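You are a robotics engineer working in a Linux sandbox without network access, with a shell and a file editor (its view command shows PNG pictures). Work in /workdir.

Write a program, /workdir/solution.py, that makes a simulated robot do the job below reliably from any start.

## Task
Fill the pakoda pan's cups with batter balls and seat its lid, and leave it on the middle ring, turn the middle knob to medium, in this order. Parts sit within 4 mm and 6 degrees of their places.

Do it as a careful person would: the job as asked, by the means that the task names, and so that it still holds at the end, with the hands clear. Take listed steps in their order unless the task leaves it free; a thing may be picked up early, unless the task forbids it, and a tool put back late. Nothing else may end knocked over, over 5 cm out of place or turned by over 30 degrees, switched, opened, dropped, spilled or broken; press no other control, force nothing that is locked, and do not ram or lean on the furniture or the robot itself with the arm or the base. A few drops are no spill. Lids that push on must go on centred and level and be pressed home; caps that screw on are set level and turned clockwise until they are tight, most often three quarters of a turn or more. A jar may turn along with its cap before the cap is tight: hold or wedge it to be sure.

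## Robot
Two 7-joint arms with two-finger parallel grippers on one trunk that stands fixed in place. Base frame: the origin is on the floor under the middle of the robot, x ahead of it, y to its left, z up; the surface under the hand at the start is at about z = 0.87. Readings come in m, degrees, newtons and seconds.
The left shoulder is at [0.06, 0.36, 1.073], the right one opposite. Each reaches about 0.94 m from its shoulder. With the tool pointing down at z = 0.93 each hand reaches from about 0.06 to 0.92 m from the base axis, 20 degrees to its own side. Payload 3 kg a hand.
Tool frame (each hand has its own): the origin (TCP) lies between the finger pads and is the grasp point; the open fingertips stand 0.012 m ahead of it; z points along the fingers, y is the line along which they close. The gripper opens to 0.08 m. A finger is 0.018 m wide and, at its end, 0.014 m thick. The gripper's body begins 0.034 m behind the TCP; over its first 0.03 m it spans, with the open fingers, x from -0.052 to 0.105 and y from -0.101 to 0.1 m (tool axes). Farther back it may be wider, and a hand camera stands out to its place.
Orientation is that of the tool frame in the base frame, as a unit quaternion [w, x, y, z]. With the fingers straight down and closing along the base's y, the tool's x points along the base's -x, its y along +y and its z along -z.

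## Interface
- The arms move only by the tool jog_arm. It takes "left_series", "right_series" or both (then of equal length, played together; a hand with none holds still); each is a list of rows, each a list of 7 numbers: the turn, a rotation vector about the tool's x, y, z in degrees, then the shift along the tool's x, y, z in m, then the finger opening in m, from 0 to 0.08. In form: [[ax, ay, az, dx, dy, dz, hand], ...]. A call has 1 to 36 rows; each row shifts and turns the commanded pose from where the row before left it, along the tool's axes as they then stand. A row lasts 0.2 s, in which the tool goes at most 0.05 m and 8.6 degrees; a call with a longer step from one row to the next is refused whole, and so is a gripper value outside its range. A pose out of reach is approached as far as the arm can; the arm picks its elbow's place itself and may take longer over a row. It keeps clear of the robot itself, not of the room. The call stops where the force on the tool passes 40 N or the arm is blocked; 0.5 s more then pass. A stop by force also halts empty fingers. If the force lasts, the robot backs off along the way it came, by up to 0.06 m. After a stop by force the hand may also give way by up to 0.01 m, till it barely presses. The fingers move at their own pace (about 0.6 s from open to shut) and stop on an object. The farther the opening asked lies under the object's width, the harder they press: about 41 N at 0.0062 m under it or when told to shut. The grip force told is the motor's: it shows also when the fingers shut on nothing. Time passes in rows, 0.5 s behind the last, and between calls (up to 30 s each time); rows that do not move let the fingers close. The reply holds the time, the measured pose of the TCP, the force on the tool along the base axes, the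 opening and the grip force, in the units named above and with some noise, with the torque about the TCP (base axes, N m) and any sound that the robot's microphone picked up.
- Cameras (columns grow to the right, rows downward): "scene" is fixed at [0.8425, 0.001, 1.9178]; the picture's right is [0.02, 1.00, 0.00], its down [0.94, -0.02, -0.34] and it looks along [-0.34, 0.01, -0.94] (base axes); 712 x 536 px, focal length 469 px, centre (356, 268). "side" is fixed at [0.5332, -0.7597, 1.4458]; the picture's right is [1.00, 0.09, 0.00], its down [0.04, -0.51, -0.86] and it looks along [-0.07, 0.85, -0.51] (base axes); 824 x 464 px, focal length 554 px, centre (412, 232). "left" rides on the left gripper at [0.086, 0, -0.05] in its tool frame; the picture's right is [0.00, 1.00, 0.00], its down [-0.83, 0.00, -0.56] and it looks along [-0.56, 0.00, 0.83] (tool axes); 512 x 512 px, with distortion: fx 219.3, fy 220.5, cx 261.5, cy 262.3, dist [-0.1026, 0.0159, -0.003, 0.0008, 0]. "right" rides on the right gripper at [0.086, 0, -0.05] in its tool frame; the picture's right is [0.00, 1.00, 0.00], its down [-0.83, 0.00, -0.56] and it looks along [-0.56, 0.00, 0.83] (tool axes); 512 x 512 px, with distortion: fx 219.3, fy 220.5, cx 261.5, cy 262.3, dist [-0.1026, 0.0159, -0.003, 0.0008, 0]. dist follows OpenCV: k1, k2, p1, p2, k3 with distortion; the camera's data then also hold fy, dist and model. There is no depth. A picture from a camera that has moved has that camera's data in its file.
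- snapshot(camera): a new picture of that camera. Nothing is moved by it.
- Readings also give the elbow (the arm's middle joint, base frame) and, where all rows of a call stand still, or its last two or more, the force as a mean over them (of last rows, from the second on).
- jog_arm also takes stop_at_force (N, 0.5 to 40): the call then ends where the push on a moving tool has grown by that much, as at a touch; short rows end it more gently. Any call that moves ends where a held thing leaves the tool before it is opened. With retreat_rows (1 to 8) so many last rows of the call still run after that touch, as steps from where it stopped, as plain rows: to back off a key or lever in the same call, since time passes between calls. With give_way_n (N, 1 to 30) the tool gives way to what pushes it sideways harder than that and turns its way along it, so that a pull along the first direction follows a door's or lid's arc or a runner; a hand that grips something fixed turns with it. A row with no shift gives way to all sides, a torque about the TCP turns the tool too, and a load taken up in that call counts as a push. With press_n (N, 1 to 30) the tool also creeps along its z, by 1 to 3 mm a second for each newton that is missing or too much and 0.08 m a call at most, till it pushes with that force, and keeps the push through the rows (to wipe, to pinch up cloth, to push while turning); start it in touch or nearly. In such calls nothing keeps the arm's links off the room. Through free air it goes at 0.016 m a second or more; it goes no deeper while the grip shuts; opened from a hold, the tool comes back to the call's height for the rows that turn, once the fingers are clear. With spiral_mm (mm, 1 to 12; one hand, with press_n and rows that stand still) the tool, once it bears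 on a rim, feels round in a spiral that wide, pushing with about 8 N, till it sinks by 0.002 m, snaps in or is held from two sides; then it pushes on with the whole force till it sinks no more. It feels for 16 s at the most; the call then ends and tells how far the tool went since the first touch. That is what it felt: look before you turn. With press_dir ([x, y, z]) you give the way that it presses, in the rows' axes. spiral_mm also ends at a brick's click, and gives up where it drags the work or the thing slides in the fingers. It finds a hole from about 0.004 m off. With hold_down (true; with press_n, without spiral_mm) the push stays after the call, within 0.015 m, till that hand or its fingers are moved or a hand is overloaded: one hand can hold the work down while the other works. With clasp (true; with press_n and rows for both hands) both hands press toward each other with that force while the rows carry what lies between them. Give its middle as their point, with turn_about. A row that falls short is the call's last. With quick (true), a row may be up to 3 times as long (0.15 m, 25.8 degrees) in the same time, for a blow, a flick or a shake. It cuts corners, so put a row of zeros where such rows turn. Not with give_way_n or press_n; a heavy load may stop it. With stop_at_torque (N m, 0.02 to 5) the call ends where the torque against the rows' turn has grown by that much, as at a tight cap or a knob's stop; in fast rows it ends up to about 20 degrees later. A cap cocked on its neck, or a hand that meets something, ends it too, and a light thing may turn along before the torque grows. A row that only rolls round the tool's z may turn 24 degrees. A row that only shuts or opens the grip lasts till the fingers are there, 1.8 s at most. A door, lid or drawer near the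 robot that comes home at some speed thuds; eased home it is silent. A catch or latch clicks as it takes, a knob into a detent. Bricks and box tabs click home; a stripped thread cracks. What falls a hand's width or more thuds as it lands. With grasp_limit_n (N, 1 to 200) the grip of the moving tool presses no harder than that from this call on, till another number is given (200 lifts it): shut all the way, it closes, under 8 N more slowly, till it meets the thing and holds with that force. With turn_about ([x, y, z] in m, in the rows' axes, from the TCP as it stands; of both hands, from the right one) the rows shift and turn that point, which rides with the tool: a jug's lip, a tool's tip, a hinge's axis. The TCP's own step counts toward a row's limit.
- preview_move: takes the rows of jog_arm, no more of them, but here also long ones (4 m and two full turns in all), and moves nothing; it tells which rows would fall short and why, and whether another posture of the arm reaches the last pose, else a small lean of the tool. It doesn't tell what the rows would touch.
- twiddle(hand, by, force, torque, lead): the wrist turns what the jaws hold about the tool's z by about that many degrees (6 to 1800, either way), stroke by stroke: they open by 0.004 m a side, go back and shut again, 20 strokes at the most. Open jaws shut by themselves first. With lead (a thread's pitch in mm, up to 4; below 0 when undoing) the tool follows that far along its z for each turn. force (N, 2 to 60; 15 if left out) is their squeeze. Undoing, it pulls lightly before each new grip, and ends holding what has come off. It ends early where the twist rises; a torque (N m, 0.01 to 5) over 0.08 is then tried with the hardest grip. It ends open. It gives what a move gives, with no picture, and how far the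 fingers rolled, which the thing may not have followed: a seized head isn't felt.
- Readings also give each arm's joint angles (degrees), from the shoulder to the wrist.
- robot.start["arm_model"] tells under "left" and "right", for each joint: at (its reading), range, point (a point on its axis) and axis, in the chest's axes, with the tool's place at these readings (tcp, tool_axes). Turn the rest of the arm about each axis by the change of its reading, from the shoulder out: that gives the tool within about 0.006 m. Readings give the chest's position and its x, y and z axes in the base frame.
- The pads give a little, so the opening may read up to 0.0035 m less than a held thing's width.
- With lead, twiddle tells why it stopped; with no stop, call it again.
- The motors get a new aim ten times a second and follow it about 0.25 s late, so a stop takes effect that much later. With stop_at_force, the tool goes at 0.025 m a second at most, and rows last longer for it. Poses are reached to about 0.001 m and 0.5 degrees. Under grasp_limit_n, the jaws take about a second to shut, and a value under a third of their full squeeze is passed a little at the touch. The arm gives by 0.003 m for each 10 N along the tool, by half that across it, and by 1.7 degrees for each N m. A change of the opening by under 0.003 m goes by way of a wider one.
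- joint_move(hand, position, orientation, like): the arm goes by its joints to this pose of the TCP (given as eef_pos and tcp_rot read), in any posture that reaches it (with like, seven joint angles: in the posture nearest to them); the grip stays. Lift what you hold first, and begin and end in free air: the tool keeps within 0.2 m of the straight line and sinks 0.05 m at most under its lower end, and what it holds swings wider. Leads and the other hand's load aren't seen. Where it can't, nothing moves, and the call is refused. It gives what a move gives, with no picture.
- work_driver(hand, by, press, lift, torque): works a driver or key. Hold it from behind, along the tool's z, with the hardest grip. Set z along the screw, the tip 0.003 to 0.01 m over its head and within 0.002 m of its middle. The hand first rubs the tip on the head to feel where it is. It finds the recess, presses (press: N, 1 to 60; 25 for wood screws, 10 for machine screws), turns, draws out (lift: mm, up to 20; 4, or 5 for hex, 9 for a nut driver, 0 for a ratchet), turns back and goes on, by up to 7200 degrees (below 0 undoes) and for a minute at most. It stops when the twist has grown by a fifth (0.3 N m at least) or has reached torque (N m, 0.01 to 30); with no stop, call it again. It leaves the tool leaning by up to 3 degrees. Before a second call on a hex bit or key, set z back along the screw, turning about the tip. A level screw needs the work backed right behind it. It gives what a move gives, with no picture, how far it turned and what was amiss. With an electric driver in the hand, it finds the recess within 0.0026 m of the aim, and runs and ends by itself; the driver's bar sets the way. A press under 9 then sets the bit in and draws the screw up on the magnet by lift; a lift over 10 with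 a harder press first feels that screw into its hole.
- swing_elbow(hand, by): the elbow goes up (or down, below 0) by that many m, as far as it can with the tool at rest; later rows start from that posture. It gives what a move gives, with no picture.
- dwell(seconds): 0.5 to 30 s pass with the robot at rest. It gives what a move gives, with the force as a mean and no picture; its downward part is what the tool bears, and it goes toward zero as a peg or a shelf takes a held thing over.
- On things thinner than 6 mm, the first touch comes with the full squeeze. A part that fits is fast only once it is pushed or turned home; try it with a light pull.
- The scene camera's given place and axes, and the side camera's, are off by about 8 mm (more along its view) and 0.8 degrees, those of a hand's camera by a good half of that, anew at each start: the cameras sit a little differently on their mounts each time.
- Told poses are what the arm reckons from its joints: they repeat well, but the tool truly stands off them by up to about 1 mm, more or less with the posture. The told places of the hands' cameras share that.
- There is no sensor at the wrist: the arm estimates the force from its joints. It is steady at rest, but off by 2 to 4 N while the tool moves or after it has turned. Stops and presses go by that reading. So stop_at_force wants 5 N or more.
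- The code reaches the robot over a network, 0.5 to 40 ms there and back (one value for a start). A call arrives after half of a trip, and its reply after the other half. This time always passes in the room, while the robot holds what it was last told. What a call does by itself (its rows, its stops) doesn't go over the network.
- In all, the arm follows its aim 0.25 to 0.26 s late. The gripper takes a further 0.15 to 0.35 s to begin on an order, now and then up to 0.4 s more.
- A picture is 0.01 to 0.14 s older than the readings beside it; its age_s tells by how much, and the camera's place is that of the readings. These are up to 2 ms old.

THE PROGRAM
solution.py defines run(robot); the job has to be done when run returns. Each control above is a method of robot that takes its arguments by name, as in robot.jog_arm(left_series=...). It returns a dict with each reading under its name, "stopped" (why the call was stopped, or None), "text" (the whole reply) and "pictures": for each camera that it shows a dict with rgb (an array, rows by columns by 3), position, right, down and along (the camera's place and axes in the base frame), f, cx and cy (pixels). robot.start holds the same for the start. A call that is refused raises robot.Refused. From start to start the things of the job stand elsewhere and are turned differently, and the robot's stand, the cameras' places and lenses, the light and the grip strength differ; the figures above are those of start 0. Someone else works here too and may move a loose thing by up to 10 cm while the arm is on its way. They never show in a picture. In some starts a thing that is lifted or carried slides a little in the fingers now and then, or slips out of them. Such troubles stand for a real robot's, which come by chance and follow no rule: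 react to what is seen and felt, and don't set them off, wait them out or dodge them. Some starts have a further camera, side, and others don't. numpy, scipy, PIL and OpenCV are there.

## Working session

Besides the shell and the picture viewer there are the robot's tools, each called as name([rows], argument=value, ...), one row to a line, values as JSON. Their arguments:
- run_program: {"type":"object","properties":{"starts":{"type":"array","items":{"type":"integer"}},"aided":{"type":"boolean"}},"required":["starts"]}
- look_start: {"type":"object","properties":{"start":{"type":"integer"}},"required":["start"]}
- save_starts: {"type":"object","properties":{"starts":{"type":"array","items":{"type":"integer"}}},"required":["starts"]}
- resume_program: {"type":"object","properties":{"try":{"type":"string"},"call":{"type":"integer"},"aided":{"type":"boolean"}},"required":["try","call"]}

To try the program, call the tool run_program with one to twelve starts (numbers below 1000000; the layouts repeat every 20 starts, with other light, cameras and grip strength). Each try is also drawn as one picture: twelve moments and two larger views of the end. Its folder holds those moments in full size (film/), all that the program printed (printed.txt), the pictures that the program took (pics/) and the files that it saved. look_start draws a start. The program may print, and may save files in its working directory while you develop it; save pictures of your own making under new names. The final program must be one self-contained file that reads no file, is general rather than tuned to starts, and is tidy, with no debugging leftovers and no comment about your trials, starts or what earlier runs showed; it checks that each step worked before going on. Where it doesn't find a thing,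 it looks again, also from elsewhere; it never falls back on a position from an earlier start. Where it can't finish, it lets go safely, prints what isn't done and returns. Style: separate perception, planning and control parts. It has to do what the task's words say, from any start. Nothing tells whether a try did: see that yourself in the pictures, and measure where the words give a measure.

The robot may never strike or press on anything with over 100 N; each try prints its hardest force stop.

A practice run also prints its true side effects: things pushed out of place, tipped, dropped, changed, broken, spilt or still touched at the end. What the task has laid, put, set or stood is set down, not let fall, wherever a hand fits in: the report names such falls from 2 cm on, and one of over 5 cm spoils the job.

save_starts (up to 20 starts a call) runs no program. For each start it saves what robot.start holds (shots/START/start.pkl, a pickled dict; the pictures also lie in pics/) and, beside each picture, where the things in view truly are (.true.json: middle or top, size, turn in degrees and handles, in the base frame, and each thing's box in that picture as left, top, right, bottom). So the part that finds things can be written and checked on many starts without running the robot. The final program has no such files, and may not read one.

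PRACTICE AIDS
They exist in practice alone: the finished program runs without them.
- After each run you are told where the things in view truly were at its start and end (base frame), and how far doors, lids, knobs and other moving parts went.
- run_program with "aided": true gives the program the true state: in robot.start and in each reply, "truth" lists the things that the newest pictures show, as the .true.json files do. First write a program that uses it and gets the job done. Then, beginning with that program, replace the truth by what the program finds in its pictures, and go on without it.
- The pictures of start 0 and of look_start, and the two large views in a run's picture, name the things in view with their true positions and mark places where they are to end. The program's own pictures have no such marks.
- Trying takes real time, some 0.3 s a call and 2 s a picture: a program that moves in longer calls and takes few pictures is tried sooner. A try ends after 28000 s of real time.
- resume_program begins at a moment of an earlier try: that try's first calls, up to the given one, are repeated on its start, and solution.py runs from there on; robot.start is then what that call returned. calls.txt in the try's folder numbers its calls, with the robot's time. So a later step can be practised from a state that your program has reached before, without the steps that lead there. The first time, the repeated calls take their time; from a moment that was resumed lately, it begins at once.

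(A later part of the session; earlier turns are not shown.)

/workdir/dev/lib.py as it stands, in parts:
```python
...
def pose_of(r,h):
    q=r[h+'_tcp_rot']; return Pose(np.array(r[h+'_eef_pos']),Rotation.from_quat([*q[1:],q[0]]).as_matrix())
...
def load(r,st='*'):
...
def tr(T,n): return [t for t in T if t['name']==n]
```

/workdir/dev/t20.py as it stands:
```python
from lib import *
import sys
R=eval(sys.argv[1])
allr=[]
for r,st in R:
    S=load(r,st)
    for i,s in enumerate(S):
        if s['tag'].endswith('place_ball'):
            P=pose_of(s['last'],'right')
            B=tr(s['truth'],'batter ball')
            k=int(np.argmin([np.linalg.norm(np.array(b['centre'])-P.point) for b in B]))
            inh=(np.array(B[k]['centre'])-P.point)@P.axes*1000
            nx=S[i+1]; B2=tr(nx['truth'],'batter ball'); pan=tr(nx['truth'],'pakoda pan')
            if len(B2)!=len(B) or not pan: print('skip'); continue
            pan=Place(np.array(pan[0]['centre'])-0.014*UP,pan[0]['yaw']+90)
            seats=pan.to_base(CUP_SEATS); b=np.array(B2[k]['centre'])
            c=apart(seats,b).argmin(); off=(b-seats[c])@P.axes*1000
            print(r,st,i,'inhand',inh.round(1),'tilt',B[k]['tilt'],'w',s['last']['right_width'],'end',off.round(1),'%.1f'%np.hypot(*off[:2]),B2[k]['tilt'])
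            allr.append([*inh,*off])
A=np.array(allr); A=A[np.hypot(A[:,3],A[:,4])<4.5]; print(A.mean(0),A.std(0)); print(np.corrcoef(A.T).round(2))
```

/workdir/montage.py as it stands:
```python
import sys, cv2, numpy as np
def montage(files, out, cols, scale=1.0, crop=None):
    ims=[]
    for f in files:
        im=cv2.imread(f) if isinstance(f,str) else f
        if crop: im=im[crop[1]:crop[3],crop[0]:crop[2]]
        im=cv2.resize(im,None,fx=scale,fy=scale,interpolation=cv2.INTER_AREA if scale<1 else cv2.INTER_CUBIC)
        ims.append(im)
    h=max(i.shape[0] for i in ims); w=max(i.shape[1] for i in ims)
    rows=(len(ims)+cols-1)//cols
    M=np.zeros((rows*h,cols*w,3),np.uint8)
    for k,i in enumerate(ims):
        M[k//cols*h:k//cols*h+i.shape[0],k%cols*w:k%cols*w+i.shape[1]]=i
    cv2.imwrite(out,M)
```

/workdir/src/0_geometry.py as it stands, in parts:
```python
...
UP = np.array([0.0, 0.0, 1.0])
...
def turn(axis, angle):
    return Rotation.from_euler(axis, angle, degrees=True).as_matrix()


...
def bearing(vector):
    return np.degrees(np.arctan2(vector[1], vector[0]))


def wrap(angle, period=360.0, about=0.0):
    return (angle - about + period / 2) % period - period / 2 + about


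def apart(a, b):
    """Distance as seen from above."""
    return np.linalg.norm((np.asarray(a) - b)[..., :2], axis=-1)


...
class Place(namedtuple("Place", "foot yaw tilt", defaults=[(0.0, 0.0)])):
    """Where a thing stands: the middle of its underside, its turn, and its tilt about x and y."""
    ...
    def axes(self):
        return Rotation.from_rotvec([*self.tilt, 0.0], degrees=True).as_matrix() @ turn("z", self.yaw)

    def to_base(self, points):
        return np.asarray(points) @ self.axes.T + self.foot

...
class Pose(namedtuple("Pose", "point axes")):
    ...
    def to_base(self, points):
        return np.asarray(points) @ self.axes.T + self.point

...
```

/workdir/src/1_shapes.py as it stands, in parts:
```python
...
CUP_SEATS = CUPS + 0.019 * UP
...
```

run_program(starts=[31,20,1,2,12,13,14,16,18,19], aided=true)

```text
start 31: the program ran to its end; ended at 338 s after 174 calls; force stops 0; side effects: none; picture: runs/015_start31/film.png
truly, at the start (base frame, m): middle ring top [0.794, 0.054, 0.916], turned -90.0 degrees; pakoda pan middle [0.343, 0.08, 0.888], turned -91.0 degrees; batter ball middle [0.305, -0.104, 0.888], turned -91.0 degrees; batter ball middle [0.411, -0.116, 0.888], turned 85.0 degrees; batter ball middle [0.255, -0.185, 0.888], turned 4.0 degrees; batter ball middle [0.258, -0.33, 0.884], turned -14.0 degrees; batter ball middle [0.457, -0.339, 0.884], turned -7.0 degrees; batter ball middle [0.371, -0.208, 0.888], turned -36.0 degrees; batter ball middle [0.327, -0.327, 0.884], turned -167.0 degrees; glass lid middle [0.347, 0.335, 0.904], turned -91.0 degrees; middle knob middle [0.538, -0.156, 0.904], turned to 0.0 degrees (shut 0.0, open 160.0); front right knob middle [0.538, -0.312, 0.904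], turned to 0.0 degrees (shut 0.0, open 160.0); back right knob middle [0.538, -0.234, 0.904], turned to 0.0 degrees (shut 0.0, open 160.0); pakoda middle [0.648, 0.248, 0.933], turned 43.0 degrees; front left knob middle [0.538, 0.0, 0.904], turned to 160.0 degrees (shut 0.0, open 160.0); frying pan middle [0.654, 0.224, 0.948], turned -114.0 degrees
truly, at the end (base frame, m): middle ring top [0.794, 0.054, 0.916], turned -90.0 degrees; pakoda pan middle [0.793, 0.054, 0.93], turned -90.0 degrees; batter ball middle [0.793, 0.055, 0.935], turned -85.0 degrees; batter ball middle [0.843, 0.084, 0.935], turned 95.0 degrees; batter ball middle [0.793, 0.111, 0.935], turned 86.0 degrees; batter ball middle [0.792, -0.002, 0.935], turned 75.0 degrees; batter ball middle [0.839, 0.025, 0.935], turned -85.0 degrees; batter ball middle [0.744, 0.081, 0.935], turned -86.0 degrees; batter ball middle [0.743, 0.029, 0.935], turned 162.0 degrees; glass lid middle [0.792, 0.054, 0.967], turned -90.0 degrees; middle knob middle [0.538, -0.156, 0.904], turned to 131.1 degrees (shut 0.0, open 160.0); paper towel middle [0.365, -0.57, 0.87], its own corners [[0.258, -0.489, 0.871], [0.284, -0.677, 0.87], [0.472, -0.651, 0.87], [0.446, -0.463, 0.87]], 100% lying open; front right knob middle [0.538, -0.312, 0.904], turned to 0.0 degrees (shut 0.0, open 160.0); large steel plate middle [0.64, -0.55, 0.882], turned -90.0 degrees; pakoda middle [0.662, 0.336, 0.932], turned -27.0 degrees; pakoda middle [0.638, 0.294, 0.933], turned 82.0 degrees
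truly, parts that move: middle knob turns from 0 (shut) to 160 (open) degrees: 0 at the start, 0 to 131.1 on the way, 131.1 at the end; front right knob turns from 0 (shut) to 160 (open) degrees: 0 at the start, 0 to 0 on the way, 0 at the end; back right knob turns from 0 (shut) to 160 (open) degrees: 0 at the start, 0 to 0 on the way, 0 at the end; front left knob turns from 0 (shut) to 160 (open) degrees: 160 at the start, 160 to 160 on the way, 160 at the end; back left knob turns from 0 (shut) to 160 (open) degrees: 0 at the start, 0 to 0 on the way, 0 at the end
calls 174 pictures 50 t 338.1
  !! 107 fill_cups/pick_ball/feel {'stopped': "stopped in row 15 (right hand): the force on the tool changed by as much as was ask

start 20: the program ran to its end; ended at 375 s after 185 calls; force stops 0; side effects: none; picture: runs/015_start20/film.png
truly, at the start (base frame, m): middle ring top [0.844, 0.104, 0.916], turned -90.0 degrees; pakoda pan middle [0.389, 0.096, 0.888], turned -177.0 degrees; batter ball middle [0.358, -0.072, 0.888], turned -90.0 degrees; batter ball middle [0.303, -0.066, 0.888], turned -137.0 degrees; batter ball middle [0.354, -0.13, 0.888], turned -110.0 degrees; batter ball middle [0.307, -0.196, 0.888], turned -98.0 degrees; batter ball middle [0.466, -0.23, 0.888], turned 107.0 degrees; batter ball middle [0.4, -0.188, 0.888], turned -70.0 degrees; batter ball middle [0.316, -0.288, 0.884], turned 111.0 degrees; glass lid middle [0.381, 0.337, 0.904], turned -153.0 degrees; middle knob middle [0.588, -0.106, 0.904], turned to 0.0 degrees (shut 0.0, open 160.0); pakoda middle [0.698, 0.298, 0.933], turned 43.0 degrees; frying pan middle [0.704, 0.274, 0.948], turned -114.0 degrees; front right knob middle [0.588, -0.262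, 0.904], turned to 0.0 degrees (shut 0.0, open 160.0); pakoda middle [0.688, 0.344, 0.933], turned 82.0 degrees; pakoda middle [0.734, 0.326, 0.932], turned 129.0 degrees
truly, at the end (base frame, m): middle ring top [0.844, 0.104, 0.916], turned -90.0 degrees; pakoda pan middle [0.843, 0.104, 0.93], turned -100.0 degrees; batter ball middle [0.842, 0.103, 0.935], turned -51.0 degrees; batter ball middle [0.899, 0.123, 0.935], turned 63.0 degrees; batter ball middle [0.852, 0.16, 0.935], turned -43.0 degrees; batter ball middle [0.794, 0.086, 0.935], turned 102.0 degrees; batter ball middle [0.835, 0.049, 0.935], turned 123.0 degrees; batter ball middle [0.802, 0.139, 0.935], turned 51.0 degrees; batter ball middle [0.886, 0.07, 0.935], turned -179.0 degrees; glass lid middle [0.844, 0.103, 0.967], turned -76.0 degrees; middle knob middle [0.588, -0.106, 0.904], turned to 129.9 degrees (shut 0.0, open 160.0); paper towel middle [0.415, -0.52, 0.87], its own corners [[0.308, -0.439, 0.871], [0.334, -0.627, 0.87], [0.522, -0.601, 0.87], [0.496, -0.413, 0.87]], 100% lying open; front right knob middle [0.588, -0.262, 0.904], turned to 0.0 degrees (shut 0.0, open 160.0); large steel plate middle [0.69, -0.5, 0.882], turned -90.0 degrees; pakoda middle [0.712, 0.386, 0.932], turned -27.0 degrees; pakoda middle [0.688, 0.344, 0.933], turned 82.0 degrees
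truly, parts that move: middle knob turns from 0 (shut) to 160 (open) degrees: 0 at the start, 0 to 130 on the way, 129.9 at the end; front right knob turns from 0 (shut) to 160 (open) degrees: 0 at the start, 0 to 0 on the way, 0 at the end; front left knob turns from 0 (shut) to 160 (open) degrees: 160 at the start, 160 to 160 on the way, 160 at the end; back left knob turns from 0 (shut) to 160 (open) degrees: 0 at the start, 0 to 0 on the way, 0 at the end; back right knob turns from 0 (shut) to 160 (open) degrees: 0 at the start, 0 to 0 on the way, 0 at the end
calls 185 pictures 51 t 374.5
  !! 127 seat_lid/put_lid/feel {'stopped': "stopped in row 9 (left hand): the force on the tool changed by as much as was asked; t

start 1: the program ran to its end; ended at 345 s after 174 calls; force stops 0; side effects: none; picture: runs/015_start1/film.png
truly, at the start (base frame, m): middle ring top [0.894, 0.054, 0.916], turned -90.0 degrees; pakoda pan middle [0.461, 0.067, 0.888], turned -90.0 degrees; batter ball middle [0.426, -0.119, 0.888], turned -90.0 degrees; batter ball middle [0.352, -0.331, 0.884], turned -125.0 degrees; batter ball middle [0.53, -0.272, 0.888], turned 5.0 degrees; batter ball middle [0.411, -0.257, 0.888], turned -88.0 degrees; batter ball middle [0.456, -0.34, 0.884], turned 28.0 degrees; batter ball middle [0.552, -0.127, 0.888], turned 130.0 degrees; batter ball middle [0.464, -0.198, 0.888], turned -74.0 degrees; glass lid middle [0.459, 0.322, 0.904], turned -90.0 degrees; middle knob middle [0.638, -0.156, 0.904], turned to 0.0 degrees (shut 0.0, open 160.0); pakoda middle [0.748, 0.248, 0.933], turned 43.0 degrees; pakoda middle [0.738, 0.294, 0.933], turned 82.0 degrees; frying pan middle [0.754, 0.224, 0.948], turned -114.0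 degrees; pakoda middle [0.784, 0.276, 0.932], turned 129.0 degrees; front right knob middle [0.638, -0.312, 0.904], turned to 0.0 degrees (shut 0.0, open 160.0)
truly, at the end (base frame, m): middle ring top [0.894, 0.054, 0.916], turned -90.0 degrees; pakoda pan middle [0.895, 0.054, 0.93], turned -114.0 degrees; batter ball middle [0.893, 0.053, 0.935], turned -104.0 degrees; batter ball middle [0.928, 0.01, 0.935], turned 115.0 degrees; batter ball middle [0.838, 0.048, 0.935], turned -80.0 degrees; batter ball middle [0.861, 0.101, 0.935], turned 156.0 degrees; batter ball middle [0.874, 0.0, 0.935], turned 23.0 degrees; batter ball middle [0.951, 0.062, 0.935], turned 136.0 degrees; batter ball middle [0.917, 0.104, 0.935], turned -27.0 degrees; glass lid middle [0.895, 0.056, 0.967], turned -114.0 degrees; middle knob middle [0.638, -0.156, 0.904], turned to 129.1 degrees (shut 0.0, open 160.0); paper towel middle [0.465, -0.57, 0.87], its own corners [[0.358, -0.489, 0.871], [0.384, -0.677, 0.87], [0.572, -0.651, 0.87], [0.546, -0.463, 0.87]], 100% lying open; front right knob middle [0.638, -0.312, 0.904], turned to 0.0 degrees (shut 0.0, open 160.0)
truly, parts that move: middle knob turns from 0 (shut) to 160 (open) degrees: 0 at the start, 0 to 129.1 on the way, 129.1 at the end; front right knob turns from 0 (shut) to 160 (open) degrees: 0 at the start, 0 to 0 on the way, 0 at the end; front left knob turns from 0 (shut) to 160 (open) degrees: 160 at the start, 160 to 160 on the way, 160 at the end; back left knob turns from 0 (shut) to 160 (open) degrees: 0 at the start, 0 to 0 on the way, 0 at the end; back right knob turns from 0 (shut) to 160 (open) degrees: 0 at the start, 0 to 0 on the way, 0 at the end; top pan drawer slides from 0 (shut) to 475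 (open) mm: 0 at the start, 0 to 0 on the way, 0 at the end
calls 174 pictures 50 t 344.9

start 2: the program ran to its end; ended at 347 s after 185 calls; force stops 0; side effects: none; picture: runs/015_start2/film.png
truly, at the start (base frame, m): middle ring top [0.844, 0.104, 0.916], turned -90.0 degrees; pakoda pan middle [0.405, 0.104, 0.888], turned -90.0 degrees; batter ball middle [0.369, -0.081, 0.888], turned -90.0 degrees; batter ball middle [0.394, -0.287, 0.884], turned 58.0 degrees; batter ball middle [0.335, -0.146, 0.888], turned 16.0 degrees; batter ball middle [0.467, -0.144, 0.888], turned 47.0 degrees; batter ball middle [0.466, -0.213, 0.888], turned -30.0 degrees; batter ball middle [0.354, -0.214, 0.888], turned -57.0 degrees; batter ball middle [0.492, -0.063, 0.888], turned -23.0 degrees; glass lid middle [0.405, 0.359, 0.904], turned -90.0 degrees; middle knob middle [0.588, -0.106, 0.904], turned to 0.0 degrees (shut 0.0, open 160.0); back right knob middle [0.588, -0.184, 0.904], turned to 0.0 degrees (shut 0.0, open 160.0); front right knob middle [0.588, -0.262, 0.904], turned to 0.0 degrees (shut 0.0, open 160.0); front left knob middle [0.588, 0.05, 0.904], turned to 160.0 degrees (shut 0.0, open 160.0); back left knob middle [0.588, -0.028, 0.904], turned to 0.0 degrees (shut 0.0, open 160.0); pakoda middle [0.698, 0.298, 0.933], turned 43.0 degrees
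truly, at the end (base frame, m): middle ring top [0.844, 0.104, 0.916], turned -90.0 degrees; pakoda pan middle [0.843, 0.104, 0.93], turned -95.0 degrees; batter ball middle [0.893, 0.13, 0.935], turned -84.0 degrees; batter ball middle [0.886, 0.072, 0.935], turned -70.0 degrees; batter ball middle [0.795, 0.137, 0.935], turned 7.0 degrees; batter ball middle [0.837, 0.051, 0.935], turned 143.0 degrees; batter ball middle [0.847, 0.161, 0.935], turned 6.0 degrees; batter ball middle [0.788, 0.08, 0.935], turned -92.0 degrees; batter ball middle [0.843, 0.104, 0.935], turned 1.0 degrees; glass lid middle [0.843, 0.105, 0.967], turned -95.0 degrees; middle knob middle [0.588, -0.106, 0.904], turned to 128.6 degrees (shut 0.0, open 160.0); paper towel middle [0.415, -0.52, 0.87], its own corners [[0.308, -0.439, 0.871], [0.334, -0.627, 0.87], [0.522, -0.601, 0.87], [0.496, -0.413, 0.87]], 100% lying open; front right knob middle [0.588, -0.262, 0.904], turned to 0.0 degrees (shut 0.0, open 160.0); large steel plate middle [0.69, -0.5, 0.882], turned -90.0 degrees; pakoda middle [0.712, 0.386, 0.932], turned -27.0 degrees; pakoda middle [0.688, 0.344, 0.933], turned 82.0 degrees
truly, parts that move: middle knob turns from 0 (shut) to 160 (open) degrees: 0 at the start, 0 to 128.6 on the way, 128.6 at the end; back right knob turns from 0 (shut) to 160 (open) degrees: 0 at the start, 0 to 0 on the way, 0 at the end; front right knob turns from 0 (shut) to 160 (open) degrees: 0 at the start, 0 to 0 on the way, 0 at the end; front left knob turns from 0 (shut) to 160 (open) degrees: 160 at the start, 160 to 160 on the way, 160 at the end; back left knob turns from 0 (shut) to 160 (open) degrees: 0 at the start, 0 to 0 on the way, 0 at the end
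calls 185 pictures 57 t 347.0
  !! 105 fill_cups/place_ball/carry {'stopped': 'stopped in row 7 (right hand): the held thing left the tool; the commanded pose i

start 12: the program ran to its end; ended at 346 s after 180 calls; force stops 0; side effects: none; picture: runs/015_start12/film.png
truly, at the start (base frame, m): middle ring top [0.894, 0.054, 0.916], turned -90.0 degrees; pakoda pan middle [0.449, 0.058, 0.888], turned -90.0 degrees; batter ball middle [0.414, -0.127, 0.888], turned -90.0 degrees; batter ball middle [0.477, -0.104, 0.888], turned 85.0 degrees; batter ball middle [0.539, -0.334, 0.884], turned 91.0 degrees; batter ball middle [0.362, -0.242, 0.888], turned 106.0 degrees; batter ball middle [0.477, -0.335, 0.884], turned -69.0 degrees; batter ball middle [0.415, -0.257, 0.888], turned 175.0 degrees; batter ball middle [0.534, -0.262, 0.888], turned 148.0 degrees; glass lid middle [0.448, 0.313, 0.904], turned -90.0 degrees; middle knob middle [0.638, -0.156, 0.904], turned to 0.0 degrees (shut 0.0, open 160.0); pakoda middle [0.748, 0.248, 0.933], turned 43.0 degrees; pakoda middle [0.738, 0.294, 0.933], turned 82.0 degrees; frying pan middle [0.754, 0.224, 0.948], turned -114.0 degrees; front right knob middle [0.638, -0.312, 0.904], turned to 0.0 degrees (shut 0.0, open 160.0); back right knob middle [0.638, -0.234, 0.904], turned to 0.0 degrees (shut 0.0, open 160.0)
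truly, at the end (base frame, m): middle ring top [0.894, 0.054, 0.916], turned -90.0 degrees; pakoda pan middle [0.895, 0.054, 0.93], turned -114.0 degrees; batter ball middle [0.949, 0.059, 0.935], turned -94.0 degrees; batter ball middle [0.895, 0.054, 0.935], turned 126.0 degrees; batter ball middle [0.927, 0.006, 0.935], turned -53.0 degrees; batter ball middle [0.917, 0.105, 0.935], turned 173.0 degrees; batter ball middle [0.871, 0.003, 0.935], turned -92.0 degrees; batter ball middle [0.864, 0.099, 0.935], turned 66.0 degrees; batter ball middle [0.839, 0.049, 0.935], turned 131.0 degrees; glass lid middle [0.894, 0.055, 0.967], turned -115.0 degrees; middle knob middle [0.638, -0.156, 0.904], turned to 129.8 degrees (shut 0.0, open 160.0); paper towel middle [0.465, -0.57, 0.87], its own corners [[0.358, -0.489, 0.871], [0.384, -0.677, 0.87], [0.572, -0.651, 0.87], [0.546, -0.463, 0.87]], 100% lying open; front right knob middle [0.638, -0.312, 0.904], turned to 0.0 degrees (shut 0.0, open 160.0)
truly, parts that move: middle knob turns from 0 (shut) to 160 (open) degrees: 0 at the start, 0 to 129.8 on the way, 129.8 at the end; front right knob turns from 0 (shut) to 160 (open) degrees: 0 at the start, 0 to 0 on the way, 0 at the end; back right knob turns from 0 (shut) to 160 (open) degrees: 0 at the start, 0 to 0 on the way, 0 at the end; front left knob turns from 0 (shut) to 160 (open) degrees: 160 at the start, 160 to 160 on the way, 160 at the end; back left knob turns from 0 (shut) to 160 (open) degrees: 0 at the start, 0 to 0 on the way, 0 at the end
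calls 180 pictures 53 t 346.3

start 13: the program ran to its end; ended at 378 s after 202 calls; force stops 0; side effects: none; picture: runs/015_start13/film.png
truly, at the start (base frame, m): middle ring top [0.844, 0.054, 0.916], turned -90.0 degrees; pakoda pan middle [0.416, 0.103, 0.888], turned -90.0 degrees; batter ball middle [0.379, -0.082, 0.888], turned -90.0 degrees; batter ball middle [0.32, -0.069, 0.888], turned -104.0 degrees; batter ball middle [0.5, -0.129, 0.888], turned 94.0 degrees; batter ball middle [0.402, -0.236, 0.888], turned 4.0 degrees; batter ball middle [0.465, -0.225, 0.888], turned -167.0 degrees; batter ball middle [0.321, -0.184, 0.888], turned -125.0 degrees; batter ball middle [0.441, -0.067, 0.888], turned 136.0 degrees; glass lid middle [0.401, 0.372, 0.904], turned 86.0 degrees; middle knob middle [0.588, -0.156, 0.904], turned to 0.0 degrees (shut 0.0, open 160.0); front left knob middle [0.588, 0.0, 0.904], turned to 160.0 degrees (shut 0.0, open 160.0); pakoda middle [0.698, 0.248, 0.933], turned 43.0 degrees; frying pan middle [0.704, 0.224, 0.948], turned -114.0 degrees; pakoda middle [0.688, 0.294, 0.933], turned 82.0 degrees; long steel tray middle [0.416, 0.103, 0.876], turned -90.0 degrees
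truly, at the end (base frame, m): middle ring top [0.844, 0.054, 0.916], turned -90.0 degrees; pakoda pan middle [0.842, 0.054, 0.93], turned -94.0 degrees; batter ball middle [0.891, 0.079, 0.935], turned -86.0 degrees; batter ball middle [0.845, 0.111, 0.935], turned -18.0 degrees; batter ball middle [0.796, 0.084, 0.935], turned 60.0 degrees; batter ball middle [0.886, 0.021, 0.935], turned -85.0 degrees; batter ball middle [0.837, -0.001, 0.935], turned -151.0 degrees; batter ball middle [0.792, 0.029, 0.935], turned 104.0 degrees; batter ball middle [0.842, 0.054, 0.935], turned -164.0 degrees; glass lid middle [0.842, 0.054, 0.967], turned 83.0 degrees; middle knob middle [0.588, -0.156, 0.904], turned to 128.4 degrees (shut 0.0, open 160.0); paper towel middle [0.415, -0.57, 0.87], its own corners [[0.308, -0.489, 0.871], [0.334, -0.677, 0.87], [0.522, -0.651, 0.87], [0.496, -0.463, 0.87]], 100% lying open; front right knob middle [0.588, -0.312, 0.904], turned to 0.0 degrees (shut 0.0, open 160.0); large steel plate middle [0.69, -0.55, 0.882], turned -90.0 degrees; back right knob middle [0.588, -0.234, 0.904], turned to 0.0 degrees (shut 0.0, open 160.0); pakoda middle [0.712, 0.336, 0.932], turned -27.0 degrees
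truly, parts that move: middle knob turns from 0 (shut) to 160 (open) degrees: 0 at the start, 0 to 128.4 on the way, 128.4 at the end; front left knob turns from 0 (shut) to 160 (open) degrees: 160 at the start, 160 to 160 on the way, 160 at the end; back left knob turns from 0 (shut) to 160 (open) degrees: 0 at the start, 0 to 0 on the way, 0 at the end; front right knob turns from 0 (shut) to 160 (open) degrees: 0 at the start, 0 to 0 on the way, 0 at the end; back right knob turns from 0 (shut) to 160 (open) degrees: 0 at the start, 0 to 0 on the way, 0 at the end
calls 202 pictures 61 t 378.0
  !! 85 fill_cups/place_ball/carry {'stopped': 'stopped in row 7 (right hand): the held thing left the tool; the commanded pose is
  !! 96 fill_cups/place_ball/carry {'stopped': 'stopped in row 10 (right hand): the held thing left the tool; the commanded pose i

start 14: the program ran to its end; ended at 340 s after 174 calls; force stops 0; side effects: none; picture: runs/015_start14/film.png
truly, at the start (base frame, m): middle ring top [0.844, -0.046, 0.916], turned -90.0 degrees; pakoda pan middle [0.408, -0.039, 0.888], turned -89.0 degrees; batter ball middle [0.375, -0.225, 0.888], turned -89.0 degrees; batter ball middle [0.447, -0.224, 0.888], turned -36.0 degrees; batter ball middle [0.494, -0.364, 0.888], turned 116.0 degrees; batter ball middle [0.317, -0.436, 0.884], turned 9.0 degrees; batter ball middle [0.446, -0.441, 0.884], turned 11.0 degrees; batter ball middle [0.425, -0.294, 0.888], turned 158.0 degrees; batter ball middle [0.318, -0.203, 0.888], turned -13.0 degrees; glass lid middle [0.404, 0.216, 0.904], turned -89.0 degrees; middle knob middle [0.588, -0.256, 0.904], turned to 0.0 degrees (shut 0.0, open 160.0); pakoda middle [0.698, 0.148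, 0.933], turned 43.0 degrees; front left knob middle [0.588, -0.1, 0.904], turned to 160.0 degrees (shut 0.0, open 160.0); back right knob middle [0.588, -0.334, 0.904], turned to 0.0 degrees (shut 0.0, open 160.0); front right knob middle [0.588, -0.412, 0.904], turned to 0.0 degrees (shut 0.0, open 160.0); frying pan middle [0.704, 0.124, 0.948], turned -114.0 degrees
truly, at the end (base frame, m): middle ring top [0.844, -0.046, 0.916], turned -90.0 degrees; pakoda pan middle [0.843, -0.045, 0.93], turned -89.0 degrees; batter ball middle [0.841, 0.01, 0.935], turned -18.0 degrees; batter ball middle [0.892, -0.018, 0.935], turned 0.0 degrees; batter ball middle [0.795, -0.074, 0.935], turned 107.0 degrees; batter ball middle [0.891, -0.072, 0.935], turned -95.0 degrees; batter ball middle [0.845, -0.102, 0.935], turned 28.0 degrees; batter ball middle [0.794, -0.017, 0.935], turned 110.0 degrees; batter ball middle [0.844, -0.047, 0.935], turned 18.0 degrees; glass lid middle [0.842, -0.045, 0.967], turned -90.0 degrees; middle knob middle [0.588, -0.256, 0.904], turned to 129.2 degrees (shut 0.0, open 160.0); front right knob middle [0.588, -0.412, 0.904], turned to 0.0 degrees (shut 0.0, open 160.0); paper towel middle [0.415, -0.67, 0.87], its own corners [[0.308, -0.589, 0.871], [0.334, -0.777, 0.87], [0.522, -0.751, 0.87], [0.496, -0.563, 0.87]], 100% lying open; back right knob middle [0.588, -0.334, 0.904], turned to 0.0 degrees (shut 0.0, open 160.0); batter bowl middle [0.68, 0.655, 0.911], turned -90.0 degrees; large steel plate middle [0.69, -0.65, 0.882], turned -90.0 degrees
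truly, parts that move: middle knob turns from 0 (shut) to 160 (open) degrees: 0 at the start, 0 to 129.2 on the way, 129.2 at the end; front left knob turns from 0 (shut) to 160 (open) degrees: 160 at the start, 160 to 160 on the way, 160 at the end; back right knob turns from 0 (shut) to 160 (open) degrees: 0 at the start, 0 to 0 on the way, 0 at the end; front right knob turns from 0 (shut) to 160 (open) degrees: 0 at the start, 0 to 0 on the way, 0 at the end; back left knob turns from 0 (shut) to 160 (open) degrees: 0 at the start, 0 to 0 on the way, 0 at the end; top pan drawer slides from 0 (shut) to 475 (open) mm: 0 at the start, 0 to 0 on the way, 0 at the end
calls 174 pictures 50 t 339.8
  !! 127 seat_lid/put_lid/feel {'stopped': "stopped in row 6 (left hand): the force on the tool changed by as much as was asked; t

start 16: the program ran to its end; ended at 330 s after 174 calls; force stops 0; side effects: none; picture: runs/015_start16/film.png
truly, at the start (base frame, m): middle ring top [0.794, 0.104, 0.916], turned -90.0 degrees; pakoda pan middle [0.364, 0.159, 0.888], turned -91.0 degrees; batter ball middle [0.326, -0.025, 0.888], turned -91.0 degrees; batter ball middle [0.391, -0.085, 0.888], turned 128.0 degrees; batter ball middle [0.277, -0.077, 0.888], turned 107.0 degrees; batter ball middle [0.457, -0.091, 0.888], turned 62.0 degrees; batter ball middle [0.449, -0.284, 0.884], turned -60.0 degrees; batter ball middle [0.3, -0.159, 0.888], turned 168.0 degrees; batter ball middle [0.362, -0.144, 0.888], turned 105.0 degrees; glass lid middle [0.366, 0.414, 0.904], turned -91.0 degrees; middle knob middle [0.538, -0.106, 0.904], turned to 0.0 degrees (shut 0.0, open 160.0); frying pan middle [0.654, 0.274, 0.948], turned -114.0 degrees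; pakoda middle [0.648, 0.298, 0.933], turned 43.0 degrees; pakoda middle [0.684, 0.326, 0.932], turned 129.0 degrees; pakoda middle [0.734, 0.31, 0.932], turned -42.0 degrees; pakoda middle [0.638, 0.344, 0.933], turned 82.0 degrees
truly, at the end (base frame, m): middle ring top [0.794, 0.104, 0.916], turned -90.0 degrees; pakoda pan middle [0.793, 0.104, 0.93], turned -90.0 degrees; batter ball middle [0.793, 0.104, 0.935], turned -82.0 degrees; batter ball middle [0.843, 0.135, 0.935], turned 139.0 degrees; batter ball middle [0.794, 0.161, 0.935], turned -163.0 degrees; batter ball middle [0.747, 0.132, 0.935], turned 30.0 degrees; batter ball middle [0.842, 0.077, 0.935], turned -110.0 degrees; batter ball middle [0.793, 0.048, 0.935], turned -157.0 degrees; batter ball middle [0.745, 0.078, 0.935], turned 114.0 degrees; glass lid middle [0.794, 0.105, 0.967], turned -91.0 degrees; middle knob middle [0.538, -0.106, 0.904], turned to 129.5 degrees (shut 0.0, open 160.0); paper towel middle [0.365, -0.52, 0.87], its own corners [[0.258, -0.439, 0.871], [0.284, -0.627, 0.87], [0.472, -0.601, 0.87], [0.446, -0.413, 0.87]], 100% lying open; large steel plate middle [0.64, -0.5, 0.882], turned -90.0 degrees; front right knob middle [0.538, -0.262, 0.904], turned to 0.0 degrees (shut 0.0, open 160.0); pakoda middle [0.662, 0.386, 0.932], turned -27.0 degrees; pakoda middle [0.638, 0.344, 0.933], turned 82.0 degrees
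truly, parts that move: middle knob turns from 0 (shut) to 160 (open) degrees: 0 at the start, 0 to 129.5 on the way, 129.5 at the end; front left knob turns from 0 (shut) to 160 (open) degrees: 160 at the start, 160 to 160 on the way, 160 at the end; back left knob turns from 0 (shut) to 160 (open) degrees: 0 at the start, 0 to 0 on the way, 0 at the end; front right knob turns from 0 (shut) to 160 (open) degrees: 0 at the start, 0 to 0 on the way, 0 at the end; back right knob turns from 0 (shut) to 160 (open) degrees: 0 at the start, 0 to 0 on the way, 0 at the end
calls 174 pictures 50 t 330.5
  !! 127 seat_lid/put_lid/feel {'stopped': "stopped in row 7 (left hand): the force on the tool changed by as much as was asked; t

start 18: the program ran to its end; ended at 340 s after 174 calls; force stops 0; side effects: none; picture: runs/015_start18/film.png
truly, at the start (base frame, m): middle ring top [0.844, 0.104, 0.916], turned -90.0 degrees; pakoda pan middle [0.405, 0.104, 0.888], turned -90.0 degrees; batter ball middle [0.369, -0.081, 0.888], turned -90.0 degrees; batter ball middle [0.484, -0.089, 0.888], turned -84.0 degrees; batter ball middle [0.317, -0.199, 0.888], turned -107.0 degrees; batter ball middle [0.417, -0.221, 0.888], turned -127.0 degrees; batter ball middle [0.426, -0.063, 0.888], turned 178.0 degrees; batter ball middle [0.318, -0.275, 0.885], turned 152.0 degrees; batter ball middle [0.483, -0.202, 0.888], turned 4.0 degrees; glass lid middle [0.405, 0.359, 0.904], turned -90.0 degrees; middle knob middle [0.588, -0.106, 0.904], turned to 0.0 degrees (shut 0.0, open 160.0); front right knob middle [0.588, -0.262, 0.904], turned to 0.0 degrees (shut 0.0, open 160.0); back right knob middle [0.588, -0.184, 0.904], turned to 0.0 degrees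 (shut 0.0, open 160.0); small burner cap middle [0.733, -0.158, 0.906], turned -90.0 degrees; small burner crown middle [0.733, -0.158, 0.895], turned -90.0 degrees; large steel plate middle [0.69, -0.5, 0.882], turned -90.0 degrees
truly, at the end (base frame, m): middle ring top [0.844, 0.104, 0.916], turned -90.0 degrees; pakoda pan middle [0.843, 0.103, 0.93], turned -99.0 degrees; batter ball middle [0.894, 0.123, 0.935], turned -91.0 degrees; batter ball middle [0.851, 0.158, 0.935], turned -13.0 degrees; batter ball middle [0.791, 0.085, 0.935], turned -87.0 degrees; batter ball middle [0.832, 0.048, 0.935], turned -117.0 degrees; batter ball middle [0.841, 0.104, 0.935], turned -127.0 degrees; batter ball middle [0.888, 0.067, 0.935], turned 22.0 degrees; batter ball middle [0.8, 0.139, 0.935], turned -46.0 degrees; glass lid middle [0.843, 0.104, 0.967], turned -99.0 degrees; middle knob middle [0.588, -0.106, 0.904], turned to 130.6 degrees (shut 0.0, open 160.0); paper towel middle [0.415, -0.52, 0.87], its own corners [[0.308, -0.439, 0.871], [0.334, -0.627, 0.87], [0.522, -0.601, 0.87], [0.496, -0.413, 0.87]], 100% lying open; front right knob middle [0.588, -0.262, 0.904], turned to 0.0 degrees (shut 0.0, open 160.0); large steel plate middle [0.69, -0.5, 0.882], turned -90.0 degrees; pakoda middle [0.712, 0.386, 0.932], turned -27.0 degrees; pakoda middle [0.688, 0.344, 0.933], turned 82.0 degrees
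truly, parts that move: middle knob turns from 0 (shut) to 160 (open) degrees: 0 at the start, 0 to 130.6 on the way, 130.6 at the end; front right knob turns from 0 (shut) to 160 (open) degrees: 0 at the start, 0 to 0 on the way, 0 at the end; back right knob turns from 0 (shut) to 160 (open) degrees: 0 at the start, 0 to 0 on the way, 0 at the end; front left knob turns from 0 (shut) to 160 (open) degrees: 160 at the start, 160 to 160 on the way, 160 at the end; back left knob turns from 0 (shut) to 160 (open) degrees: 0 at the start, 0 to 0 on the way, 0 at the end
calls 174 pictures 50 t 340.4

start 19: the program ran to its end; ended at 346 s after 174 calls; force stops 0; side effects: none; picture: runs/015_start19/film.png
truly, at the start (base frame, m): middle ring top [0.894, 0.104, 0.916], turned -90.0 degrees; pakoda pan middle [0.458, 0.121, 0.888], turned -91.0 degrees; batter ball middle [0.419, -0.063, 0.888], turned -91.0 degrees; batter ball middle [0.391, -0.13, 0.888], turned 19.0 degrees; batter ball middle [0.376, -0.29, 0.884], turned -34.0 degrees; batter ball middle [0.507, -0.2, 0.888], turned 81.0 degrees; batter ball middle [0.467, -0.125, 0.888], turned -71.0 degrees; batter ball middle [0.377, -0.196, 0.888], turned -130.0 degrees; batter ball middle [0.464, -0.283, 0.884], turned -180.0 degrees; glass lid middle [0.463, 0.376, 0.904], turned -91.0 degrees; middle knob middle [0.638, -0.106, 0.904], turned to 0.0 degrees (shut 0.0, open 160.0); pakoda middle [0.748, 0.298, 0.933], turned 43.0 degrees; pakoda middle [0.738, 0.344, 0.933], turned 82.0 degrees; frying pan middle [0.754, 0.274, 0.948], turned -114.0 degrees; pakoda middle [0.784, 0.326, 0.932], turned 129.0 degrees; front right knob middle [0.638, -0.262, 0.904], turned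 to 0.0 degrees (shut 0.0, open 160.0)
truly, at the end (base frame, m): middle ring top [0.894, 0.104, 0.916], turned -90.0 degrees; pakoda pan middle [0.893, 0.104, 0.93], turned -119.0 degrees; batter ball middle [0.893, 0.105, 0.935], turned -114.0 degrees; batter ball middle [0.92, 0.154, 0.935], turned 57.0 degrees; batter ball middle [0.921, 0.059, 0.935], turned -153.0 degrees; batter ball middle [0.863, 0.154, 0.935], turned -39.0 degrees; batter ball middle [0.949, 0.107, 0.935], turned -91.0 degrees; batter ball middle [0.835, 0.104, 0.935], turned -159.0 degrees; batter ball middle [0.865, 0.055, 0.935], turned 172.0 degrees; glass lid middle [0.894, 0.105, 0.967], turned -119.0 degrees; middle knob middle [0.638, -0.106, 0.904], turned to 130.2 degrees (shut 0.0, open 160.0); paper towel middle [0.465, -0.52, 0.87], its own corners [[0.358, -0.439, 0.871], [0.384, -0.627, 0.87], [0.572, -0.601, 0.87], [0.546, -0.413, 0.87]], 100% lying open; front right knob middle [0.638, -0.262, 0.904], turned to 0.0 degrees (shut 0.0, open 160.0)
truly, parts that move: middle knob turns from 0 (shut) to 160 (open) degrees: 0 at the start, 0 to 130.2 on the way, 130.2 at the end; front right knob turns from 0 (shut) to 160 (open) degrees: 0 at the start, 0 to 0 on the way, 0 at the end; front left knob turns from 0 (shut) to 160 (open) degrees: 160 at the start, 160 to 160 on the way, 160 at the end; back left knob turns from 0 (shut) to 160 (open) degrees: 0 at the start, 0 to 0 on the way, 0 at the end; back right knob turns from 0 (shut) to 160 (open) degrees: 0 at the start, 0 to 0 on the way, 0 at the end; top pan drawer slides from 0 (shut) to 475 (open) mm: 0 at the start, 0 to 0 on the way, 0 at the end
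calls 174 pictures 50 t 345.7
```

View /workdir/runs/015_start19/film.png

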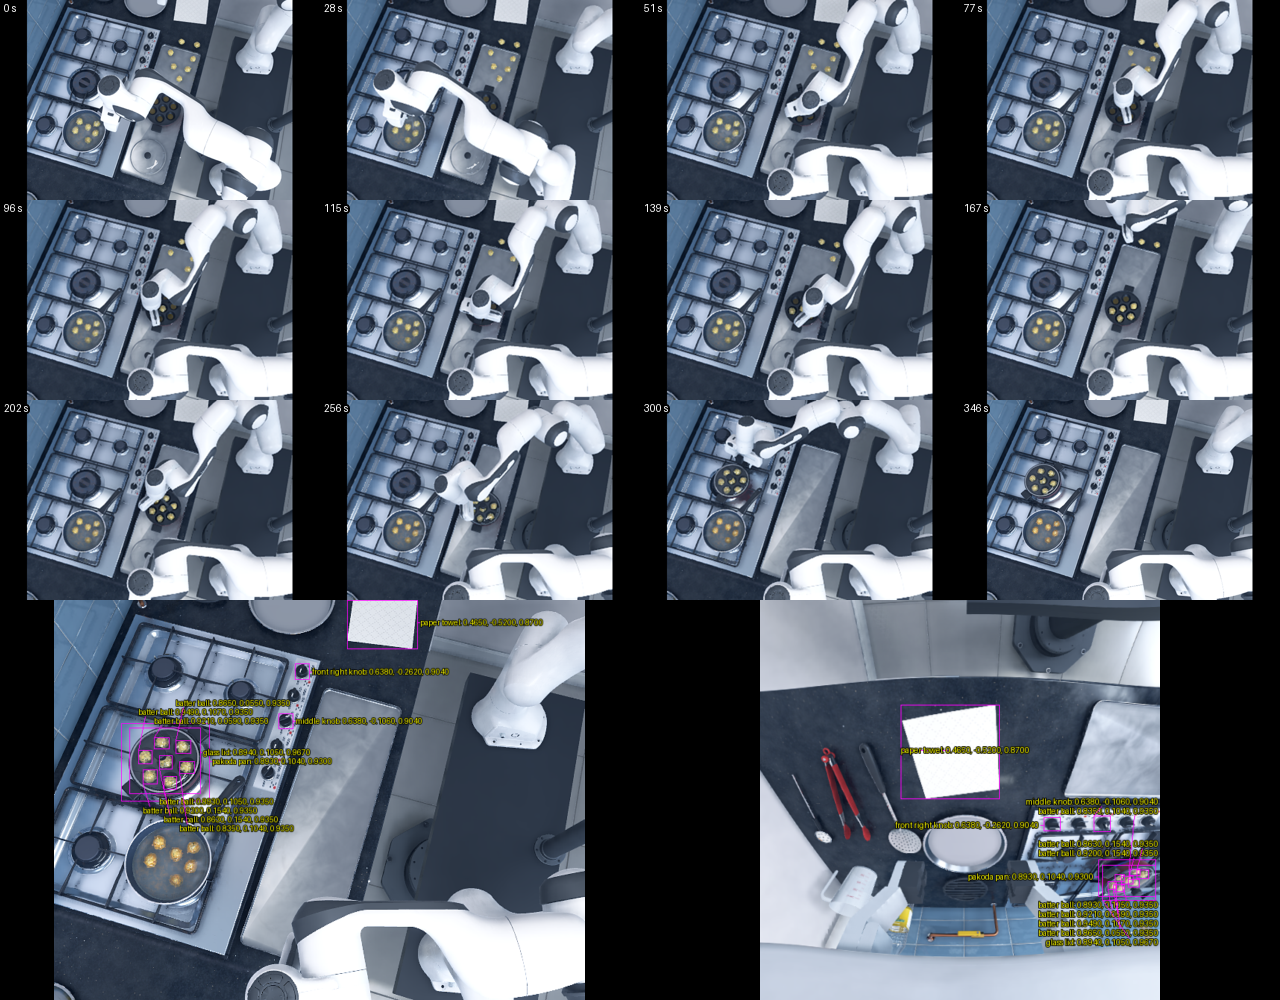

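```bash
cd /workdir/dev && python3 t20.py "[(15,s) for s in (31,20,1,2,12,13,14,16,18,19)]" | awk '{ if ($NF!="0" || $0 ~ /tilt ([4-9]|[1-9][0-9])/ || $(NF-1)>3.2) print }' | head -30; grep -A3 -B8 '!! 107' ../runs/015_start31/log.txt | cut -c1-220
```

```text
15 31 19 inhand [-3.2  0.2  8.4] tilt 1 w 0.0321 end [-3.5  0.2  0. ] 3.5 0
15 31 22 inhand [-3.3 -0.1  7.4] tilt 8 w 0.0322 end [-1. -1. -0.] 1.4 0
15 31 28 inhand [-1.4  1.7  9.3] tilt 3 w 0.0304 end [-0.6  3.2 -0. ] 3.3 0
15 31 31 inhand [-3.6 -1.2  6.3] tilt 25 w 0.0307 end [0. 0. 0.] 0.0 0
15 20 34 inhand [-1.9  0.3 10.6] tilt 9 w 0.0292 end [-1.  0.  0.] 1.0 0
15 1 31 inhand [ 1.8 -2.1  8.7] tilt 1 w 0.0302 end [ 2. -3.  0.] 3.6 0
15 2 28 inhand [ 2.4 -0.3  7.2] tilt 0 w 0.0304 end [ 2.2 -1.3  0. ] 2.5 3
15 2 31 inhand [ 2.1 -0.2  9.8] tilt 1 w 0.0319 end [3.5 0.9 0. ] 3.6 0
15 13 19 inhand [-0.  -0.5  9.3] tilt 4 w 0.0319 end [ 1.3  0.7 -0. ] 1.5 0
15 13 36 inhand [-1.1  1.3 11.7] tilt 118 w 0.03 end [0.4 0.2 0. ] 0.5 119
15 14 34 inhand [-0.4  0.2  7.5] tilt 6 w 0.032 end [ 0.9 -0.3 -0. ] 1.0 0
15 16 19 inhand [0.2 0.4 7.3] tilt 2 w 0.0328 end [-1.9  3.3  0. ] 3.9 0
15 18 34 inhand [0.7 0.5 7.6] tilt 6 w 0.0318 end [-2.2  1.3  0. ] 2.5 0
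15 19 25 inhand [1.8 0.1 8.6] tilt 0 w 0.032 end [ 2.3 -0.   0. ] 2.3 2
[ 0.2195 -0.001   8.481   0.0812  0.129   0.0014] [1.4746 0.8669 0.8457 1.3741 1.172  0.0057]
[[ 1.   -0.03  0.12  0.66  0.05  0.11]
 [-0.03  1.    0.03 -0.3   0.56 -0.27]
 [ 0.12  0.03  1.    0.15 -0.04 -0.06]
 [ 0.66 -0.3   0.15  1.   -0.28  0.08]
 [ 0.05  0.56 -0.04 -0.28  1.   -0.16]
 [ 0.11 -0.27 -0.06  0.08 -0.16  1.  ]]
101 181.4 fill_cups/place_ball/grip right 1 [0.3403, 0.0249, 0.9143] F [0.8, -1.1, 0.1] w 0.0407 0.1
102 182.7 fill_cups/place_ball right 4 [0.3412, 0.0247, 0.9396] F [1.2, -1.0, -0.7] w 0.0407 0.0
103 186.7 fill_cups/pick_ball/travel right 17 [0.515, -0.311, 1.0298] F [1.2, -0.7, 0.6] w 0.0477 0.0
104 PIC 32 fill_cups/pick_ball
105 188.8 fill_cups/pick_ball right 7 [0.4545, -0.3362, 0.9517] F [-0.2, -1.7, -0.9] w 0.0477 0.1
106 PIC 33 fill_cups/pick_ball
    triangulate_ball [ 0.4553 -0.337   0.8822] err [-1.7  2.  -1.8] yaw -7.0 tilt 0
107 192.6 fill_cups/pick_ball/feel right 15 [0.4553, -0.337, 0.8927] F [0.7, -0.3, 1.2] w 0.0477 0.1
  !! 107 fill_cups/pick_ball/feel {'stopped': "stopped in row 15 (right hand): the force on the tool changed by as much as was asked; the commanded pose now lies on the row's line, as far along as the tool got", 'stopped
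108 194.5 fill_cups/pick_ball/grip right 1 [0.4553, -0.337, 0.8926] F [0.5, 0.1, 0.9] w 0.0306 11.3
109 198.3 fill_cups/place_ball/carry right 16 [0.3843, 0.0551, 0.9405] F [2.3, 0.3, 0.0] w 0.0306 11.1
110 PIC 34 fill_cups/place_ball
```

```bash
cd /workdir/dev && cat > t22.py <<'E'
from lib import *
R=[(14,s) for s in (7,10,17,4,5,8,9,11)]+[(13,6)]+[(15,s) for s in (31,20,1,2,12,13,14,16,18,19)]
rows=[]; keep=[]
for r,st in R:
    S=load(r,st)
    log=open('/workdir/runs/%03d_start%d/log.txt'%(r,st)).read().split('\n')
    for i,s in enumerate(S):
        if s['tag'].endswith('place_ball'):
            P=pose_of(s['last'],'right')
            B=tr(s['truth'],'batter ball')
            k=int(np.argmin([np.linalg.norm(np.array(b['centre'])-P.point) for b in B]))
            if B[k]['tilt']>5: continue
            inh=(np.array(B[k]['centre'])-P.point)*1000
            nx=S[i+1]; B2=tr(nx['truth'],'batter ball'); pan=tr(nx['truth'],'pakoda pan')
            if len(B2)!=len(B) or not pan: continue
            pan=Place(np.array(pan[0]['centre'])-0.014*UP,pan[0]['yaw']+90)
            seats=pan.to_base(CUP_SEATS); b=np.array(B2[k]['centre'])
            c=apart(seats,b).argmin(); off=(b-seats[c])*1000
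            l=[l for l in log if l.startswith('%d '%(s['n']+3)) and 'grip' in l][0]
            rel=np.array(eval(l[l.index('['):l.index(']')+1]))
            relerr=(rel-seats[c])*1000
            rows.append([*(inh@turn('z',B[k]['yaw']))[:2],*(off@turn('z',B2[k]['yaw']))[:2],*((off-relerr)@turn('z',B2[k]['yaw']))[:2],*relerr[:2],*off[:2],wrap(bearing(P.axes[:,1])-B[k]['yaw']),s['last']['right_width']*1000,*(inh@P.axes)[:2]])
            keep.append((r,st,i,k))
A=np.array(rows); print(len(A)); print('inhand ballframe, end ballframe, end-rel ballframe, relerr base, end base'); print(A.mean(0)); print(A.std(0))
for a in range(-180,180,20):
    m=(A[:,10]>=a)&(A[:,10]<a+20)
    if m.any(): print(a,m.sum(),'w',A[m,11].mean().round(1),A[m,11].std().round(1),'inhand',A[m,12:14].mean(0).round(1),A[m,12:14].std(0).round(1))
pickle.dump((A,keep),open('/workdir/dev/balls.pkl','wb'))
E
python3 t22.py
```

```text
121
inhand ballframe, end ballframe, end-rel ballframe, relerr base, end base
[  0.6327  -0.8532   0.2953  -0.9907   0.3811  -0.9914   0.0104   0.0497  -0.0532  -0.0156 -31.9535  31.6041   0.3487  -0.054 ]
[  0.914    0.9381   1.0254   1.1394   0.8107   0.967    0.9936   0.9038   1.2542   1.3573 114.7817   0.9152   1.3359   0.9622]
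-180 19 w 32.5 0.1 inhand [ 1.  -0.1] [1.  0.5]
-160 16 w 31.9 0.4 inhand [ 1.1 -0.4] [0.9 0.6]
-140 6 w 30.9 0.3 inhand [1.4 0.6] [0.4 0.3]
-120 5 w 31.9 0.2 inhand [1.5 0.3] [0.6 0.3]
-100 2 w 31.8 0.2 inhand [ 0.2 -0.6] [0.2 0.2]
-80 8 w 30.7 0.2 inhand [0.9 0.8] [1.3 0.7]
-60 6 w 30.5 0.3 inhand [-0.8  2. ] [0.6 0.5]
-40 7 w 31.2 0.6 inhand [-0.1  0.9] [1.  0.4]
-20 6 w 33.1 0.2 inhand [-0.6  0.2] [0.7 0.3]
0 3 w 32.5 0.1 inhand [-0.7  0.1] [0.6 0.3]
20 5 w 31.9 0.2 inhand [-1.   0.2] [1.2 0.3]
40 7 w 30.7 0.4 inhand [-0.6 -0.7] [1.5 0.5]
60 2 w 32.1 0.1 inhand [-0.1  0.3] [1.9 0.2]
80 5 w 31.6 0.3 inhand [-0.8  0.3] [1.2 0.2]
100 6 w 30.4 0.1 inhand [-0.4 -0.9] [1.6 0.6]
120 5 w 30.6 0.3 inhand [ 0. -2.] [1.4 0.4]
140 7 w 30.7 0.4 inhand [ 0.1 -1.6] [0.6 0.3]
160 6 w 33.1 0.1 inhand [ 1.3 -0. ] [0.5 0.3]
```

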